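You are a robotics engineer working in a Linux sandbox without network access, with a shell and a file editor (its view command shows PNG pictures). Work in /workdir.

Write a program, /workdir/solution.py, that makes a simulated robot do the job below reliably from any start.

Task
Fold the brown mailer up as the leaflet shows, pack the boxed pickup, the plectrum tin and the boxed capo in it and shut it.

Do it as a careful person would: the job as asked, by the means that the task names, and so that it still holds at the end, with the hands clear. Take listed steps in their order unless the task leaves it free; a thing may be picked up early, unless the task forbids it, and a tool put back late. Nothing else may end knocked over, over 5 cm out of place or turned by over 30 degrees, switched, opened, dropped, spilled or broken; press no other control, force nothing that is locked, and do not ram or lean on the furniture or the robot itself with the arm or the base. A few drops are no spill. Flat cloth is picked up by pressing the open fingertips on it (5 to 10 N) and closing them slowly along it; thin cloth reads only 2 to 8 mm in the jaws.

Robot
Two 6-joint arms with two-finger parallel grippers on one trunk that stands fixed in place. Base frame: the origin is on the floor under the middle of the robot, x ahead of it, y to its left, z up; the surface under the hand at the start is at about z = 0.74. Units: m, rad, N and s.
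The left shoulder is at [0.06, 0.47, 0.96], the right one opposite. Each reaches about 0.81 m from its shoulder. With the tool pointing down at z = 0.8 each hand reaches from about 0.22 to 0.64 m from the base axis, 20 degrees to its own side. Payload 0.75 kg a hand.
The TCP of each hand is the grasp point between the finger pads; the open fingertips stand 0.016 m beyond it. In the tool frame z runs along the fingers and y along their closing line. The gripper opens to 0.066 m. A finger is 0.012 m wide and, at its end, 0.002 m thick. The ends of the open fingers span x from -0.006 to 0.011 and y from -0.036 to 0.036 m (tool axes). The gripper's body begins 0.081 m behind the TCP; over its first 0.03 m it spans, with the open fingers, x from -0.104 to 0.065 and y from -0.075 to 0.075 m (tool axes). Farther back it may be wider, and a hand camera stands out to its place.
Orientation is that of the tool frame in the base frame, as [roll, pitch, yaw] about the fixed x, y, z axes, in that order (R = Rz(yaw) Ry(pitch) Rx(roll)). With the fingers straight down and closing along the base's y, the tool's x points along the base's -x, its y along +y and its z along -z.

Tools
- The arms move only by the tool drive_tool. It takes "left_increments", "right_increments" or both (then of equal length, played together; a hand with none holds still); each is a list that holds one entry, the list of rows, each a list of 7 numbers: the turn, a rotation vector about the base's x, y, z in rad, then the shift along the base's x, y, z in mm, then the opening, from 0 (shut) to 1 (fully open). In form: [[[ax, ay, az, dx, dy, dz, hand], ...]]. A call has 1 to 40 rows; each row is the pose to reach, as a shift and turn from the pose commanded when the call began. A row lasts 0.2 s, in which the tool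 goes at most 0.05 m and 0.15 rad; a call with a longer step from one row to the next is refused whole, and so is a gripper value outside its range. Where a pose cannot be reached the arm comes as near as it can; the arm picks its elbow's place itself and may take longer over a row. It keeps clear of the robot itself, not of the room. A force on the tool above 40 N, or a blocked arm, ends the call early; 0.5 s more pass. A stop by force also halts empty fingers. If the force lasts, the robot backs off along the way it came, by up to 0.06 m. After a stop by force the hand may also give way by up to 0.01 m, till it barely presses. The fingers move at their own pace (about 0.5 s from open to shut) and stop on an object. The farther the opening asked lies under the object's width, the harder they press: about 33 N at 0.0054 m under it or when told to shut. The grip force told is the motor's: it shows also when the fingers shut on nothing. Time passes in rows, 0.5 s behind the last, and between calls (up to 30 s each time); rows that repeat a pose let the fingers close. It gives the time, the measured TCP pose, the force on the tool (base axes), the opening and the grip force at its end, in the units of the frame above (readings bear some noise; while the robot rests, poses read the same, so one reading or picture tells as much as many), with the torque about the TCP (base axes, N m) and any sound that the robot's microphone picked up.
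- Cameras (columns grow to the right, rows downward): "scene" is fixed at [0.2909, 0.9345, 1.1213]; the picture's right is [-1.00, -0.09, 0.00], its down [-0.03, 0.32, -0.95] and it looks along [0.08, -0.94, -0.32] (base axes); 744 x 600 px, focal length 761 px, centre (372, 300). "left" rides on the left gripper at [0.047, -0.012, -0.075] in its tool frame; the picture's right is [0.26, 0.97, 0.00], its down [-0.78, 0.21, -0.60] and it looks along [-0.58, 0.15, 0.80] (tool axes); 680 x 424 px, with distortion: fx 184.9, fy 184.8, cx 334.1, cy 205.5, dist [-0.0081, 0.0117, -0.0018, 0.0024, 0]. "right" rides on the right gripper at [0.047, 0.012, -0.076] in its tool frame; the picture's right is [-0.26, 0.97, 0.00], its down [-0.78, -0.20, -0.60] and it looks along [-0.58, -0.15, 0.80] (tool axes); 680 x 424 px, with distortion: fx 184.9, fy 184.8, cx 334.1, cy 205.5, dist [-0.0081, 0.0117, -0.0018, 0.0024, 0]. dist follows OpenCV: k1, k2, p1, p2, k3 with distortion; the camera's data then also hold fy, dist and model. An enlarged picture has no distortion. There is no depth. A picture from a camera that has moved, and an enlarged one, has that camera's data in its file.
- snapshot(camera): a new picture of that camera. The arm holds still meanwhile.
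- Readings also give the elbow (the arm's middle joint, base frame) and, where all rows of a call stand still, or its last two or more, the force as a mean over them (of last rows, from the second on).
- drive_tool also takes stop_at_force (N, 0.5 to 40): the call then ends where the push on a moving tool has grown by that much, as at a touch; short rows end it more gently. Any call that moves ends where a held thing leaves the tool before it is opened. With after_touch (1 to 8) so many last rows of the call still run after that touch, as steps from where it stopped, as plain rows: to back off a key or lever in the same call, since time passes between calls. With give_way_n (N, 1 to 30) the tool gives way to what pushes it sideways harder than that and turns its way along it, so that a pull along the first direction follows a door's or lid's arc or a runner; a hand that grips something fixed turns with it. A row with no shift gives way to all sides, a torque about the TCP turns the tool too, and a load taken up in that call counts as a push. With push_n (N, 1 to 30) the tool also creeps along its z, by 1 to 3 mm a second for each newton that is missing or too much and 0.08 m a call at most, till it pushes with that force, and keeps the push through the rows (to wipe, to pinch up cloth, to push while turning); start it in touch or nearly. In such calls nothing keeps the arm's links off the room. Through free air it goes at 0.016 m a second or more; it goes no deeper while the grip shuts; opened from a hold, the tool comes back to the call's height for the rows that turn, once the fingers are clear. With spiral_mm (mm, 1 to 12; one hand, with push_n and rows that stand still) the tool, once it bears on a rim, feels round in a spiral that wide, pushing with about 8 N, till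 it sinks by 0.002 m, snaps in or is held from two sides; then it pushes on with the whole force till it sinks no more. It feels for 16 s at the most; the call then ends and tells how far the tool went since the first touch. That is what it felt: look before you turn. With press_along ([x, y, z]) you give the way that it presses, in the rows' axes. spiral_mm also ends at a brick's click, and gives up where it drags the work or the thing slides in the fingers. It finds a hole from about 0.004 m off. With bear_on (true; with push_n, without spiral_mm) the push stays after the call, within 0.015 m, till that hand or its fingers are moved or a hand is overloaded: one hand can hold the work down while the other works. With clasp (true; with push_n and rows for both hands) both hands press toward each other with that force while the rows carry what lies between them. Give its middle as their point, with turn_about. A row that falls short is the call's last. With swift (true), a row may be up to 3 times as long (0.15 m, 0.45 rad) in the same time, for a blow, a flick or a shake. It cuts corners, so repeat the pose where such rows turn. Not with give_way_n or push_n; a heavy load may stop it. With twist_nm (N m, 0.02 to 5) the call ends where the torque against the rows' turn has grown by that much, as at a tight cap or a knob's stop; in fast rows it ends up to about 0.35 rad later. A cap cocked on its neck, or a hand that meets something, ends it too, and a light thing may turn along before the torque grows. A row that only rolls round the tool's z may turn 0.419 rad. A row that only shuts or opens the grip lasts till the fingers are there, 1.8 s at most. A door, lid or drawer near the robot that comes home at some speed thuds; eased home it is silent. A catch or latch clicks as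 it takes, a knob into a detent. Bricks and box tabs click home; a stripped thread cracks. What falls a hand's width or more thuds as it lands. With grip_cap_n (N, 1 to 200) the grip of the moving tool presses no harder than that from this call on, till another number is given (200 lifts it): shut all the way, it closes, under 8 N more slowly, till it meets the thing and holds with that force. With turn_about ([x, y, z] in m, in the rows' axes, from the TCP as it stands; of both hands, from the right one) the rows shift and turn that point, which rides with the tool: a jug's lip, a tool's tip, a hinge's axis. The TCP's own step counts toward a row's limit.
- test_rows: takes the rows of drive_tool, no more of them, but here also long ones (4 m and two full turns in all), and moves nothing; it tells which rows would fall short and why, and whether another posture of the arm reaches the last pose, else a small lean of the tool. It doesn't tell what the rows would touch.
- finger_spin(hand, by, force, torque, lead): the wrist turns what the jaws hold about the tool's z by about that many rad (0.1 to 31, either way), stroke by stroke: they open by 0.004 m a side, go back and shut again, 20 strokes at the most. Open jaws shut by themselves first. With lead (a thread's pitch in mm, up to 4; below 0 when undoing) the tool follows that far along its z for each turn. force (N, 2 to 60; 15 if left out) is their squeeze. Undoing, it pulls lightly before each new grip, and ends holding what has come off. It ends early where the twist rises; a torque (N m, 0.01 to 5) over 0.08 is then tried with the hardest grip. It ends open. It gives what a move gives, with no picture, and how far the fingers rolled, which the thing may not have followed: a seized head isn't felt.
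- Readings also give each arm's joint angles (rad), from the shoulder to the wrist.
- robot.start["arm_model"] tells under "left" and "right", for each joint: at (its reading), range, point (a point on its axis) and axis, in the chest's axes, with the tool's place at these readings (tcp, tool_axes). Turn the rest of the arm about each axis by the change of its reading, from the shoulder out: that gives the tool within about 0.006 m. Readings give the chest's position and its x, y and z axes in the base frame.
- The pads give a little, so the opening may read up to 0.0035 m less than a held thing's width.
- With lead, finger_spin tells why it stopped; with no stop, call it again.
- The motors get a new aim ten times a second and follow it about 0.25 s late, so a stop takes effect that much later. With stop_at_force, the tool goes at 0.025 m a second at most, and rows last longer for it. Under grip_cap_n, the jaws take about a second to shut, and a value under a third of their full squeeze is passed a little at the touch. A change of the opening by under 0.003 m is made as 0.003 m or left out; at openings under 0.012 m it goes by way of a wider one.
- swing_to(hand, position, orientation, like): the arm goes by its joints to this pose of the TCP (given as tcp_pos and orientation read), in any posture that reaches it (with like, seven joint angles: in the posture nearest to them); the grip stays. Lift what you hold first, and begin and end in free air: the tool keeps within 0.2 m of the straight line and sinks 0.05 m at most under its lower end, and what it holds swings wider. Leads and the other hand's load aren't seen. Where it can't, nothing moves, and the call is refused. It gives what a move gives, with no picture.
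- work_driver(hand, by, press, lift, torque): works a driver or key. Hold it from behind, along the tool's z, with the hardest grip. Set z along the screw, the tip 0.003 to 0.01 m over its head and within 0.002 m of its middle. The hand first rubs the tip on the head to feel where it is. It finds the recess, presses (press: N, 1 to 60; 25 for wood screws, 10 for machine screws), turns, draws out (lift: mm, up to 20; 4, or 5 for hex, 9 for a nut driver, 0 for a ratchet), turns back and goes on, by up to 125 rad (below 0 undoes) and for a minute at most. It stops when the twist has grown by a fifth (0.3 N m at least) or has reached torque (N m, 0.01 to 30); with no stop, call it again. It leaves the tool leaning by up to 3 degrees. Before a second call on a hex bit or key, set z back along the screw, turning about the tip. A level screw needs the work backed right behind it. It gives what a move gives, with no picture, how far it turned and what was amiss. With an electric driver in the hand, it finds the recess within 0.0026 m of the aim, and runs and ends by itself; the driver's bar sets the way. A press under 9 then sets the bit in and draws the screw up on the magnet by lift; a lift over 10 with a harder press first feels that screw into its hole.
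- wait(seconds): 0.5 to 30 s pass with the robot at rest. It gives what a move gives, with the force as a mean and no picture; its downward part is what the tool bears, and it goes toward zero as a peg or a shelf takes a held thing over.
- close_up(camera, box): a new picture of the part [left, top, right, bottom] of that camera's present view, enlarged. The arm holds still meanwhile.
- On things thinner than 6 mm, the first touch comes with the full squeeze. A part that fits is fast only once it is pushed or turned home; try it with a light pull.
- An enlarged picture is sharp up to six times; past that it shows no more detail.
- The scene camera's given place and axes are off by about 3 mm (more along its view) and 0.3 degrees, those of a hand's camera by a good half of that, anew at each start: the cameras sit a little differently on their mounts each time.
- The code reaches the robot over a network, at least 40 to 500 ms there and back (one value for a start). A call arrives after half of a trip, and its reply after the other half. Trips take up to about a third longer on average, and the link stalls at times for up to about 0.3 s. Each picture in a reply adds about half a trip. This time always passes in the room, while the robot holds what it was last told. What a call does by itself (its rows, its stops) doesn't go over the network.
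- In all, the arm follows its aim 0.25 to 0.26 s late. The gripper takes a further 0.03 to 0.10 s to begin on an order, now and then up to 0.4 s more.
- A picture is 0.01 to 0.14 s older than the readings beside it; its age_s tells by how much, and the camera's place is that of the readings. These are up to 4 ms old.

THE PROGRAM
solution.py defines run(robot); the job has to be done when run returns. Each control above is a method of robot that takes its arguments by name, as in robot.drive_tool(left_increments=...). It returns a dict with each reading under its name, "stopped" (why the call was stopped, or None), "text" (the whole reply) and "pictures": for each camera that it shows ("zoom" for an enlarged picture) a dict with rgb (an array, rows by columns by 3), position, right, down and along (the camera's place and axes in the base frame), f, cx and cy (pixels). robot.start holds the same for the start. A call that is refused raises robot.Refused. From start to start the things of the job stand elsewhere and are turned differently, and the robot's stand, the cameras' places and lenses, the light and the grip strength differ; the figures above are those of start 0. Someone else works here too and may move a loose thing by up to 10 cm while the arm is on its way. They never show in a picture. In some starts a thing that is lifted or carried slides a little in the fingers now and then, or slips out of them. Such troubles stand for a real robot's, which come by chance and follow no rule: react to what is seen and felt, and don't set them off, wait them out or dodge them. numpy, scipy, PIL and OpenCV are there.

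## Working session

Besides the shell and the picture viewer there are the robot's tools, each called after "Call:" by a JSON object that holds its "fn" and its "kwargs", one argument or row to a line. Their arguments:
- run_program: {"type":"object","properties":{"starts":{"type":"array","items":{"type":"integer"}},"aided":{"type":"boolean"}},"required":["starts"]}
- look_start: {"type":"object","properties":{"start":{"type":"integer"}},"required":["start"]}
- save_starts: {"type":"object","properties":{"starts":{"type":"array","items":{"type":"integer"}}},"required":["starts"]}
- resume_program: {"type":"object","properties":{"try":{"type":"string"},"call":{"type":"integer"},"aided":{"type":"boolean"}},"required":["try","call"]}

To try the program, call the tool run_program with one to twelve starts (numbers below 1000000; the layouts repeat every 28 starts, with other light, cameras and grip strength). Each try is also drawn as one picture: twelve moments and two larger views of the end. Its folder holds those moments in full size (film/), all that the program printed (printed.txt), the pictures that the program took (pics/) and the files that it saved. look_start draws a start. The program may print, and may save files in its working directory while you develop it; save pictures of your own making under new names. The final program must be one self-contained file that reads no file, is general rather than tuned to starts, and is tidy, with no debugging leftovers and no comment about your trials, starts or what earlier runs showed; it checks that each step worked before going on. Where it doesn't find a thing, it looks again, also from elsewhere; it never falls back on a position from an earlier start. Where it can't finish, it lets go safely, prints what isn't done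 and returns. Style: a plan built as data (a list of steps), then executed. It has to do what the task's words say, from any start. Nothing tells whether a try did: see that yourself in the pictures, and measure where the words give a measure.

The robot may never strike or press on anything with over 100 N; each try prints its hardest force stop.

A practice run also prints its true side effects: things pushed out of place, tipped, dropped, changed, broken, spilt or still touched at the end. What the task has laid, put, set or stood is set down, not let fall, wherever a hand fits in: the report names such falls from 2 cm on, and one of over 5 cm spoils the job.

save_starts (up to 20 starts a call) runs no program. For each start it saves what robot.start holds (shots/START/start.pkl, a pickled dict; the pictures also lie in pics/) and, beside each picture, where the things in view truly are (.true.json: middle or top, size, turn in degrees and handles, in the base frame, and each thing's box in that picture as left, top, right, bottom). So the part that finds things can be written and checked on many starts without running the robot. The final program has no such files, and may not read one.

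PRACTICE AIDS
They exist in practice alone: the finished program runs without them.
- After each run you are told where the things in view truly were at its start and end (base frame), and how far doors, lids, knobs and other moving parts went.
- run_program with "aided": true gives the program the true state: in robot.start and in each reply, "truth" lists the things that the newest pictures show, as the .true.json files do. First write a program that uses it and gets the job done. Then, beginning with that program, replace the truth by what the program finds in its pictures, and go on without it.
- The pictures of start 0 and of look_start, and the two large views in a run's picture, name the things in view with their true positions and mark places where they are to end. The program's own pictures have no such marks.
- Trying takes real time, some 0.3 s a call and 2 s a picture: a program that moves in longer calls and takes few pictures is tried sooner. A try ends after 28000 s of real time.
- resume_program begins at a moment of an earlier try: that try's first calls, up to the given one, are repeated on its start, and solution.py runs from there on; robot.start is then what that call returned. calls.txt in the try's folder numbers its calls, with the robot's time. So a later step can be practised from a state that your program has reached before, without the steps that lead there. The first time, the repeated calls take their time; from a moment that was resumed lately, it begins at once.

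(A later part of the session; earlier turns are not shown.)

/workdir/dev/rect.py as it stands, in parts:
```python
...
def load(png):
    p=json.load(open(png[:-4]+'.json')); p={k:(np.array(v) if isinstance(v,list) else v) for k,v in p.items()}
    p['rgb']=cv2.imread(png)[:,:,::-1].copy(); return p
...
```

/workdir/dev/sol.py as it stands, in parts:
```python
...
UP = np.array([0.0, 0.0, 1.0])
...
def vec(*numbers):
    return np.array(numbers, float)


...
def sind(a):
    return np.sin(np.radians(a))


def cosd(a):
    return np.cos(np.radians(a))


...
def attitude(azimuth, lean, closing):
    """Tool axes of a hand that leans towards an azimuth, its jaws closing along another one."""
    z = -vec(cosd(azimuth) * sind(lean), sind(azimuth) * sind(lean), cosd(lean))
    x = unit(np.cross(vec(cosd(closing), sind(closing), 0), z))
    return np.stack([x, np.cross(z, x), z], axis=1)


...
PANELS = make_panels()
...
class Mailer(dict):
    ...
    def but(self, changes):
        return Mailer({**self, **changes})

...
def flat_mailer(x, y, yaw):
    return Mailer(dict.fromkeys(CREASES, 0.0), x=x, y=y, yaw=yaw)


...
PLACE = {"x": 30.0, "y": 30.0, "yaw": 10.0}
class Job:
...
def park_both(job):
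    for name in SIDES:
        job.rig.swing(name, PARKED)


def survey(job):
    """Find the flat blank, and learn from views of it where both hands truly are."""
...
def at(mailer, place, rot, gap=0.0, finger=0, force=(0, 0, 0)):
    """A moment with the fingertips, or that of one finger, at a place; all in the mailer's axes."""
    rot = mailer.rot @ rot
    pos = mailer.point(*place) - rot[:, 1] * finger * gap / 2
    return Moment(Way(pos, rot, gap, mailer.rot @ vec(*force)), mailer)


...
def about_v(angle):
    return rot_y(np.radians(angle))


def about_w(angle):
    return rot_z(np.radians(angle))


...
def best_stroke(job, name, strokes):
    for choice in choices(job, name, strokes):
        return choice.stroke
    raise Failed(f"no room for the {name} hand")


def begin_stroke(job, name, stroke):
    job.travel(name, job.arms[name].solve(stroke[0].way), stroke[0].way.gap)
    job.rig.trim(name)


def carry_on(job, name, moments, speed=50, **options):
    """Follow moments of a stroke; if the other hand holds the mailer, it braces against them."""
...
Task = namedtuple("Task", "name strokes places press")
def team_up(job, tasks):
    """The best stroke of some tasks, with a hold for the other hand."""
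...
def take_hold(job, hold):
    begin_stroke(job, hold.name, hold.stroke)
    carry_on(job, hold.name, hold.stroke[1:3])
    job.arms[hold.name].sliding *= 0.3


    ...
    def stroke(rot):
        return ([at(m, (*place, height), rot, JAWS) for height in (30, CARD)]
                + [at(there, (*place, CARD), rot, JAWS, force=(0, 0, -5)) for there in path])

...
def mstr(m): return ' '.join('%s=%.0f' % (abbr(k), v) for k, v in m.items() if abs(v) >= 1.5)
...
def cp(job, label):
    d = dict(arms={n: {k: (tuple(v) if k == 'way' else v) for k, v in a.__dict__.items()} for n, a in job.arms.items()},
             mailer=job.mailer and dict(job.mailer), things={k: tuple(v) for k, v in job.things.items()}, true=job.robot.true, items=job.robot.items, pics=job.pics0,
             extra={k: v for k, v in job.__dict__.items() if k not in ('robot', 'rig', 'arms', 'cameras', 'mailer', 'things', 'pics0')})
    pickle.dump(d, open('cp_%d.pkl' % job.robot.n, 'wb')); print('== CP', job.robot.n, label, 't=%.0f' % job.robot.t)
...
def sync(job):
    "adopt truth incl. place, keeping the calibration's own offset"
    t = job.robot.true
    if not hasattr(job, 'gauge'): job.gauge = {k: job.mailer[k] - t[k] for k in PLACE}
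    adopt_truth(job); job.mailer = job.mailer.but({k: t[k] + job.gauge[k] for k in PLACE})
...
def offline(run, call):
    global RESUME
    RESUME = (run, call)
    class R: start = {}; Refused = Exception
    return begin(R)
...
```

```bash
cd /workdir; cat dev/hook.py dev/x_ear.py dev/build.sh dev/p.sh; ls start0/pics
```

```text
import pickle, os, time, traceback
np.set_printoptions(precision=1, suppress=True, linewidth=200)
SHORT = {"front wall": "front", "back wall": "back", "lid": "lid", "tuck flap": "tuck"}
for _s in SIDES:
    SHORT.update({_s + " inner wall": _s + " inner", _s + " wall top": _s + " top", _s + " outer wall": _s + " outer",
                  _s + " front ear": _s + " front ear", _s + " back ear": _s + " back ear", _s + " lid wing": _s + " wing"})
def abbr(k): return ''.join(w[0] for w in k.split()).upper() if ' ' in k else k
def mstr(m): return ' '.join('%s=%.0f' % (abbr(k), v) for k, v in m.items() if abs(v) >= 1.5)
class Proxy:
    def __init__(s, robot, n=0):
        s.r = robot; s.n = n; s.start = robot.start; s.Refused = robot.Refused; s.true = {}; s.items = {}; s.fresh = set(); s.t = 0; s.note(robot.start)
    def note(s, r):
        s.t = r.get('time_s', s.t)
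        for t in r.get('truth') or []:
            n = t['name']
            if n == 'brown mailer':
                s.true.update(x=t['centre'][0] * 1000, y=t['centre'][1] * 1000, yaw=(t['yaw'] + 270) % 360 - 180, z=t['centre'][2] * 1000 - 741, tilt=t['tilt']); s.fresh |= {'x', 'y', 'yaw', 'z', 'tilt'}
            elif 'now' in t:
                k = SHORT.get(n[13:], n); s.true[k] = t['now']; s.fresh.add(k)
            else: s.items[n] = t
    def __getattr__(s, k):
        f = getattr(s.r, k)
        def g(**kw):
            s.n += 1; r = f(**kw); s.fresh = set(); s.note(r)
            if r.get('stopped'): print('  STOP', s.n, r['stopped'])
            for w in ('click', 'thud', 'crack', 'sound', 'heard'):
                if w in r['text']:
                    print('  SOUND', s.n, [l for l in r['text'].split('\n') if w in l], {a: b for a, b in r.items() if 'sound' in a or 'hear' in a}); break
            return r
        return g
def cp(job, label):
    d = dict(arms={n: {k: (tuple(v) if k == 'way' else v) for k, v in a.__dict__.items()} for n, a in job.arms.items()},
             mailer=job.mailer and dict(job.mailer), things={k: tuple(v) for k, v in job.things.items()}, true=job.robot.true, items=job.robot.items, pics=job.pics0,
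             extra={k: v for k, v in job.__dict__.items() if k not in ('robot', 'rig', 'arms', 'cameras', 'mailer', 'things', 'pics0')})
    pickle.dump(d, open('cp_%d.pkl' % job.robot.n, 'wb')); print('== CP', job.robot.n, label, 't=%.0f' % job.robot.t)
def begin(robot):
    if not RESUME:
        job = Job(Proxy(robot)); job.pics0 = {k: v for k, v in robot.start.items() if k != 'truth'}; return job
    d = pickle.load(open('/workdir/runs/%s/cp_%d.pkl' % RESUME, 'rb'))
    p = Proxy(robot, RESUME[1]); p.start = d['pics']; p.true = d['true']; p.items = d['items']; job = Job(p); job.pics0 = d['pics']
    for n, a in job.arms.items(): a.__dict__.update(d['arms'][n]); a.way = Way(*a.way)
    job.mailer = d['mailer'] and Mailer(d['mailer']); job.things = {k: Block(*v) for k, v in d['things'].items()}; job.__dict__.update(d['extra'])
    return job
def zoom(job, tag='', uvw=(0, 0, 50), size=420, adopt=False):
    p = job.pics0['pictures']['scene']; d = job.mailer.point(*uvw) / 1000 - p['position']; z = d @ p['along']
    x = p['f'] * (d @ p['right']) / z + p['cx']; y = p['f'] * (d @ p['down']) / z + p['cy']; h = min(size / 2000 * p['f'] / z, 299)
    x = np.clip(x, h * 1.24, 744 - h * 1.24); y = np.clip(y, h, 600 - h)
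    job.robot.close_up(camera='scene', box=[int(x - h * 1.24), int(y - h), int(x + h * 1.24), int(y + h)])
    print(' ', job.robot.n, tag, 'T:', mstr({k: v for k, v in job.robot.true.items() if k in job.robot.fresh}))
    if adopt: adopt_truth(job)
def adopt_truth(job):
    job.mailer = job.mailer.but({k: v for k, v in job.robot.true.items() if k in job.mailer and k not in PLACE})
def tips(job, name):
    a = job.arms[name]; p, r = a.tip(); M = job.mailer
    print('   ', name, 'tip', M.local(p), 'aim', M.local(a.way.pos), 'gap %.1f' % a.gap, 'F', np.array(job.rig.reply[name + '_contact_force']) @ M.rot)
def run(robot):
    job = begin(robot)
    try: experiment(job)
    except Exception: print(traceback.format_exc()[-900:])
    if HIDE: print(' ' * 1800)
HIDE = False
def W(job, uvw, az, lean, closing=None, gap=0., force=(0, 0, 0), finger=0):
    M = job.mailer; R = M.rot @ attitude(az, lean, az if closing is None else closing)
    low = -np.sign(R[2, 1]) if finger else 0
    return Way(M.point(*uvw) - R[:, 1] * low * finger * gap / 2, R, gap, M.rot @ vec(*force))
def goto(job, name, way):
    q = job.arms[name].solve(way)
    if q is None: raise Failed('unreach %s' % job.mailer.local(way.pos))
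    job.travel(name, q, way.gap); job.rig.trim(name)
def ftip(job, name):
    a = job.arms[name]; p, r = a.tip(); M = job.mailer; low = -np.sign(r[2, 1])
    print('   ', name, 'finger', M.local(p + r[:, 1] * low * a.gap / 2), 'err', (p - a.way.pos) @ M.rot, 'gap %.1f' % a.gap, 'F', np.array(job.rig.reply[name + '_contact_force']) @ M.rot)
def hz(job, name, tag='', box=(200, 90, 470, 260)):
    job.robot.close_up(camera=name, box=list(box))
    print(' ', job.robot.n, tag, 'T:', mstr({k: v for k, v in job.robot.true.items() if k in job.robot.fresh}))
def sync(job):
    "adopt truth incl. place, keeping the calibration's own offset"
    t = job.robot.true
    if not hasattr(job, 'gauge'): job.gauge = {k: job.mailer[k] - t[k] for k in PLACE}
    adopt_truth(job); job.mailer = job.mailer.but({k: t[k] + job.gauge[k] for k in PLACE})
def watch(job, name, moments, speed=50, cam=None, every=1):
    for i in range(0, len(moments), every):
        carry_on(job, name, moments[i:i + every], speed)
        a = job.arms[name]; print('    err', (a.tip()[0] - a.way.pos) @ job.mailer.rot, 'gap %.0f' % a.gap, end='')
        if cam == 'scene': zoom(job, '%d' % (i + every - 1))
        else:
            job.robot.snapshot(camera=cam or name); print(' ', job.robot.n, i + every - 1, 'T:', mstr({k: v for k, v in job.robot.true.items() if k in job.robot.fresh}))
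def explain(job, name, stroke):
    arm, other = job.arms[name], job.arms[OTHER[name]]
    for roll in (np.eye(3), HALF_ROLL):
        print(' roll')
        for way, mailer in stroke:
            q = arm.solve(way._replace(rot=way.rot @ roll))
            if q is None: print('   unreach', mailer.local(way.pos)); continue
            sp = balls(arm, q, way.gap); a = from_blocks(sp, stack(FURNITURE[1:] + list(job.things.values()))); b = from_blocks(sp, stack(FURNITURE[:1] + panel_blocks(mailer)))
            print('  ', mailer.local(way.pos).round(), np.round(q, 2).tolist(), 'around %.0f #%d card %.0f #%d' % (a.min(), a.argmin(), b[18:].min(), b[18:].argmin() + 18))
def offline(run, call):
    global RESUME
    RESUME = (run, call)
    class R: start = {}; Refused = Exception
    return begin(R)
def desc(job, c):
    w, m = c.stroke[min(2, len(c.stroke) - 1)]; z = -w.rot[:, 2] @ m.rot; y = w.rot[:, 1] @ m.rot; x = w.rot[:, 0] @ m.rot
    return '%s %.0f at %s lean %.0f az %.0f close %.0f cam %s' % (c.name, c.score, m.local(w.pos).round(), np.degrees(np.arccos(z[2])), np.degrees(np.arctan2(z[1], z[0])), np.degrees(np.arctan2(y[1], y[0])), x.round(1))
def T(job,*keys): return ' '.join('%s=%.1f'%(abbr(k),job.robot.true[k]) for k in keys)
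def do(job, tasks, speed=40, every=None, cam='scene', split=None, keep=False):
    work,hold=team_up(job,tasks); print(desc(job,work),'|',desc(job,hold))
    take_hold(job,hold); begin_stroke(job,work.name,work.stroke)
    if every: watch(job,work.name,work.stroke[1:],speed,cam,every)
    else: carry_on(job,work.name,work.stroke[1:],speed)
    zoom(job,'after'); sync(job)
    job.park(work.name); let_go(job,hold.name); job.park(hold.name); zoom(job,'free'); sync(job)
RESUME = ('033_start2',111)
def frame(crease,point):
    p=PANELS[crease]; out=np.cross(p.axis,-UP); d=vec(*point,0)-p.pivot; r=d@out
    return vec(*point,0)-out*r, about_w(np.degrees(np.arctan2(out[1],out[0]))), r
def lift3(m,crease,point,lean,end,push,need):
    o,F,r=frame(crease,point); low=5*sind(abs(lean))
    def mo(a,spare,rise,push,press=0.):
        rot=about_v(16-0.6*a)@attitude(90,lean,0); radial,onward=vec(cosd(a),0,sind(a)),vec(-sind(a),0,cosd(a))
        f=onward*np.clip(a/18,0,1)*need*(push>0)-radial*push-UP*press
        return at(m.but({crease:a}),o+F@(vec(spare,0,low+rise)+r*radial),F@rot,44.,1,F@f)
    return [mo(0,7,25,0),mo(0,7,0,0),mo(0,7,0,0,3),mo(0,0,0,2,3),mo(0,0,0,push,3)]+[mo(a,0,0,push) for a in np.linspace(0,end,4)[1:]]+[mo(end-14,0,0,push*.6),mo(end-26,0,0,0),mo(end-26,7,0,0),mo(end-26,7,22,0)]
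def over3(m,crease,point,lean,start,end,back,need):
    o,F,r=frame(crease,point)
    def mo(a,spare=0,rise=0,load=1):
        t=np.interp(a,(20,90,170),(14,18,5)); rot=about_v(t)@attitude(90,lean,0); depth=min(14,r*sind(start)-2)
        radial,n=vec(cosd(a),0,sind(a)),vec(-sind(a),0,cosd(a))
        place=r*radial+vec(1.3*sind(a),0,0)-depth*vec(sind(t),0,cosd(t)) if a<90-t else UP*1.3+(r-depth)*radial-1.5*n
        place=place+UP*rise+(vec(spare,0,0) if a<60 else -n*spare)
        return at(m.but({crease:a}),o+F@place,F@rot,36.,1,F@n*load*need*np.clip((a-start)/18,0,1+a/300))
    return ([mo(start,8,30),mo(start,8)]+[mo(a) for a in np.linspace(start,end,int((end-start)/12)+2)],
        [mo(a,load=l) for a,l in zip(np.linspace(end,back,6)[1:],(.8,.6,.3,0,0))]+[mo(back,8,load=0),mo(back,8,35,load=0)])
C,P,N='left front ear',(-92,151.2),'left'
def tasks(m): return [Task(N,[lift3(m,C,P,l,42,8,1.6)+sum(over3(m,C,P,l,12,175,60,1.7),[]) for l in (0,10,-10)],[(-85,-30),(-85,-60)],15)]
def experiment(job):
    m=job.mailer
    work,hold=team_up(job,tasks(m)); print(desc(job,work),'|',desc(job,hold))
    take_hold(job,hold); begin_stroke(job,N,work.stroke); carry_on(job,N,work.stroke[1:4],40); watch(job,N,work.stroke[4:8],30); carry_on(job,N,work.stroke[8:12],40); zoom(job,'rel'); sync(job); cp(job,'lifted')
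    def show(tag): job.robot.snapshot(camera=N); print('  ',job.robot.n,tag,T(job,C,'front'),'' if C in job.robot.fresh else 'STALE')
    show('rel'); sync(job)
    if job.mailer[C]<6: return
    for peak,wait in ((60,0),(90,0),(90,0),(90,30),(120,0),(150,0),(150,30),(175,0),(175,0),(185,30)):
        m=job.mailer; s=m[C]
        go,back=over3(m,C,P,0,s,peak,max(s-5,0.35*peak),1.7)
        st=best_stroke(job,N,[sum(over3(m,C,P,l,s,peak,max(s-5,0.35*peak),1.7),[]) for l in (0,10,-10)]); begin_stroke(job,N,st)
        carry_on(job,N,st[1:len(go)],60); show('peak %d'%peak)
        if wait: job.robot.wait(seconds=wait); show(' held')
        carry_on(job,N,st[len(go):],60); show('   rest')
        if wait: job.robot.wait(seconds=wait); show('   later')
        sync(job)
    cp(job,'end')
#!/bin/sh
# build.sh [experiment files...] : concatenate src + extras into solution.py
cd /workdir
python3 - "$@" <<'P'
import sys,glob
parts=[open(f).read().rstrip('\n') for f in sorted(glob.glob('src/*.py'))+sys.argv[1:]]
s='\n\n\n'.join(p.lstrip('\n') for p in parts)+'\n'
open('solution.py','w').write(s); open('dev/sol.py','w').write(s)
compile(s,'solution.py','exec')
P
#!/bin/sh
# last run's printed
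cd /workdir/runs; for d in $(ls -d $(ls | tail -1 | cut -c1-3)_*); do echo "#### $d"; grep -v '^ *$' $d/printed.txt | cut -c1-${1:-200}; done
000_left.json
000_left.png
000_right.json
000_right.png
000_scene.json
000_scene.png
```

View /workdir/start0/pics/000_scene.png

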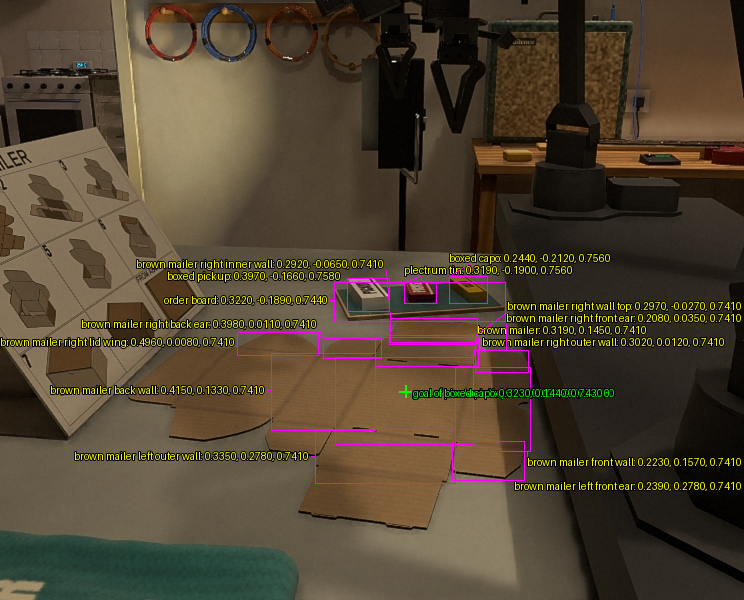

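```bash
cd /workdir; cat > dev/x.py <<'E'
RESUME = None
def frame(crease,point):
    p=PANELS[crease]; out=np.cross(p.axis,-UP); d=vec(*point,0)-p.pivot; r=d@out
    return vec(*point,0)-out*r, about_w(np.degrees(np.arctan2(out[1],out[0]))), r
def lift3(m,crease,point,lean,end,push,need):
    o,F,r=frame(crease,point); low=5*sind(abs(lean))
    def mo(a,spare,rise,push,press=0.):
        rot=about_v(16-0.6*a)@attitude(90,lean,0); radial,onward=vec(cosd(a),0,sind(a)),vec(-sind(a),0,cosd(a))
        f=onward*np.clip(a/18,0,1)*need*(push>0)-radial*push-UP*press
        return at(m.but({crease:a}),o+F@(vec(spare,0,low+rise)+r*radial),F@rot,44.,1,F@f)
    return [mo(0,7,25,0),mo(0,7,0,0),mo(0,7,0,0,3),mo(0,0,0,2,3),mo(0,0,0,push,3)]+[mo(a,0,0,push) for a in np.linspace(0,end,4)[1:]]+[mo(end-14,0,0,push*.6),mo(end-26,0,0,0),mo(end-26,7,0,0),mo(end-26,7,22,0)]
def over3(m,crease,point,lean,start,end,back,need):
    o,F,r=frame(crease,point)
    def mo(a,spare=0,rise=0,load=1):
        t=np.interp(a,(20,90,170),(14,18,5)); rot=about_v(t)@attitude(90,lean,0); depth=min(14,r*sind(start)-2)
        radial,n=vec(cosd(a),0,sind(a)),vec(-sind(a),0,cosd(a))
        place=r*radial+vec(1.3*sind(a),0,0)-depth*vec(sind(t),0,cosd(t)) if a<90-t else UP*1.3+(r-depth)*radial-1.5*n
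        place=place+UP*rise+(vec(spare,0,0) if a<60 else -n*spare)
        return at(m.but({crease:a}),o+F@place,F@rot,36.,1,F@n*load*need*np.clip((a-start)/18,0,1+a/300))
    return ([mo(start,8,30),mo(start,8)]+[mo(a) for a in np.linspace(start,end,int((end-start)/12)+2)],
        [mo(a,load=l) for a,l in zip(np.linspace(end,back,6)[1:],(.8,.6,.3,0,0))]+[mo(back,8,load=0),mo(back,8,35,load=0)])
def open3(m,crease,point,start,end):
    o,F,r=frame(crease,point)
    def mo(a,spare=0,rise=0):
        rot=about_v(np.interp(a,(20,100),(0,-35)))@attitude(90,0,0); radial,n=vec(cosd(a),0,sind(a)),vec(-sind(a),0,cosd(a))
        return at(m.but({crease:a}),o+F@(UP*(1.3+rise)+42*radial+(3+spare)*n),F@rot,0.,0,-F@n*np.clip((start-a)/50,0,2))
    return [mo(start,12,35),mo(start,12)]+[mo(a) for a in np.linspace(start,end,6)],[mo(a) for a in np.linspace(end,start,5)[1:]]+[mo(start,12),mo(start,12,35)]
C,P,N='left front ear',(-92,151.2),'left'
def tasks(m): return [Task(N,[lift3(m,C,P,l,42,8,1.6)+sum(over3(m,C,P,l,12,175,60,1.7),[]) for l in (0,10,-10,20,-20)],[(-85,-30),(-85,-60)],15)]
def experiment(job):
    park_both(job); survey(job); sync(job); cp(job,'surveyed')
    m=job.mailer
    work,hold=team_up(job,tasks(m))
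    def show(tag): job.robot.snapshot(camera=N); print('%s %.0f%s;'%(tag,job.robot.true[C],'' if C in job.robot.fresh else '?'),end=' '); sync(job)
    take_hold(job,hold); begin_stroke(job,N,work.stroke); carry_on(job,N,work.stroke[1:8],40); show('lift'); carry_on(job,N,work.stroke[8:12],40)
    show('rel')
    if job.mailer[C]<6: return
    for peak,wait in ((90,0),(180,0),(180,30),(180,90)):
        m=job.mailer; s=m[C]
        go,back=over3(m,C,P,0,s,peak,max(s-5,0.35*peak),1.7)
        st=best_stroke(job,N,[sum(over3(m,C,P,l,s,peak,max(s-5,0.35*peak),1.7),[]) for l in (0,10,-10,20,-20)]); begin_stroke(job,N,st)
        carry_on(job,N,st[1:len(go)],60); show('peak')
        for _ in range(wait//30): job.robot.wait(seconds=30)
        carry_on(job,N,st[len(go):],60); show('rest')
    print()
    for end in (70,40,0):
        m=job.mailer; go,back=open3(m,C,P,m[C],end)
        st=best_stroke(job,N,[go+back]); begin_stroke(job,N,st)
        carry_on(job,N,st[1:len(go)],60); show('open'); carry_on(job,N,st[len(go):],60); show('rest')
HIDE=True
E
sh dev/build.sh dev/hook.py dev/x.py; cat > /tmp/t.py <<'E'
import sys; sys.path.insert(0,'/workdir/dev')
from sol import *
job=offline('011_start2',39); L=pickle.load(open('/workdir/dev/layouts.pkl','rb'))
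print(type(L), L[0] if isinstance(L,(list,dict)) else '')
for s in range(28):
    job.mailer=flat_mailer(*[L[s]['M'][k] for k in PLACE]) if isinstance(L[s]['M'],dict) else flat_mailer(*L[s]['M'])
    try: w,h=team_up(job,tasks(job.mailer)); print(s,mstr(job.mailer),'%.0f %.0f'%(w.score,h.score))
    except Failed as e: print(s,mstr(job.mailer),e)
E
python3 /tmp/t.py
```

```text
<class 'dict'> {'M': {'front': 0.0, 'back': 0.0, 'lid': 0.0, 'tuck': 0.0, 'left front ear': 0.0, 'left back ear': 0.0, 'left wing': 0.0, 'left outer': 0.0, 'left top': 0.0, 'left inner': 0.0, 'right front ear': 0.0, 'right back ear': 0.0, 'right wing': 0.0, 'right outer': 0.0, 'right top': 0.0, 'right inner': 0.0, 'x': 319.0, 'y': 145.0, 'yaw': -7.0}, 'order board': (array([[ 0.3,  1. ,  0. ],
       [-1. ,  0.3,  0. ],
       [ 0. ,  0. ,  1. ]]), array([ 322., -189.,  744.]), array([ 65., 120.,   4.])), 'boxed pickup': (array([[ 0.3,  0.9,  0. ],
       [-0.9,  0.3,  0. ],
       [ 0. ,  0. ,  1. ]]), array([ 397., -166.,  758.]), array([47.5, 21. , 10.5])), 'plectrum tin': (array([[ 0.2,  1. ,  0. ],
       [-1. ,  0.2,  0. ],
       [ 0. ,  0. ,  1. ]]), array([ 319., -190.,  756.]), array([29., 21.,  8.])), 'boxed capo': (array([[ 0.4,  0.9,  0. ],
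       [-0.9,  0.4,  0. ],
       [ 0. ,  0. ,  1. ]]), array([ 244., -212.,  756.]), array([40. , 15. ,  8.5]))}
0 x=319 y=145 yaw=-7 14 5
1 x=308 y=75 yaw=21 no room for both hands
2 x=307 y=152 yaw=11 -1 5
3 x=316 y=243 yaw=34 no room for both hands
4 x=324 y=123 yaw=-34 15 4
5 x=316 y=123 yaw=-17 14 4
6 x=335 y=203 yaw=37 no room for both hands
7 x=335 y=184 yaw=11 12 5
8 x=341 y=294 yaw=10 no room for both hands
9 x=285 y=149 yaw=19 no room for both hands
10 x=348 y=236 yaw=4 14 5
11 x=338 y=235 yaw=13 10 5
12 x=349 y=96 yaw=13 14 5
13 x=284 y=104 yaw=22 no room for both hands
14 x=338 y=289 yaw=5 no room for both hands
15 x=299 y=243 yaw=-26 no room for both hands
16 x=336 y=137 yaw=38 no room for both hands
17 x=326 y=37 yaw=18 -1 5
18 x=312 y=187 yaw=37 no room for both hands
19 x=404 y=171 yaw=28 14 5
20 x=383 y=263 yaw=23 13 5
21 x=370 y=291 yaw=-15 no room for both hands
22 x=368 y=244 yaw=8 14 5
23 x=311 y=141 yaw=23 no room for both hands
24 x=288 y=138 yaw=-15 no room for both hands
25 x=294 y=119 yaw=-10 no room for both hands
26 x=310 y=74 yaw=9 0 5
27 x=380 y=251 yaw=10 14 5
```

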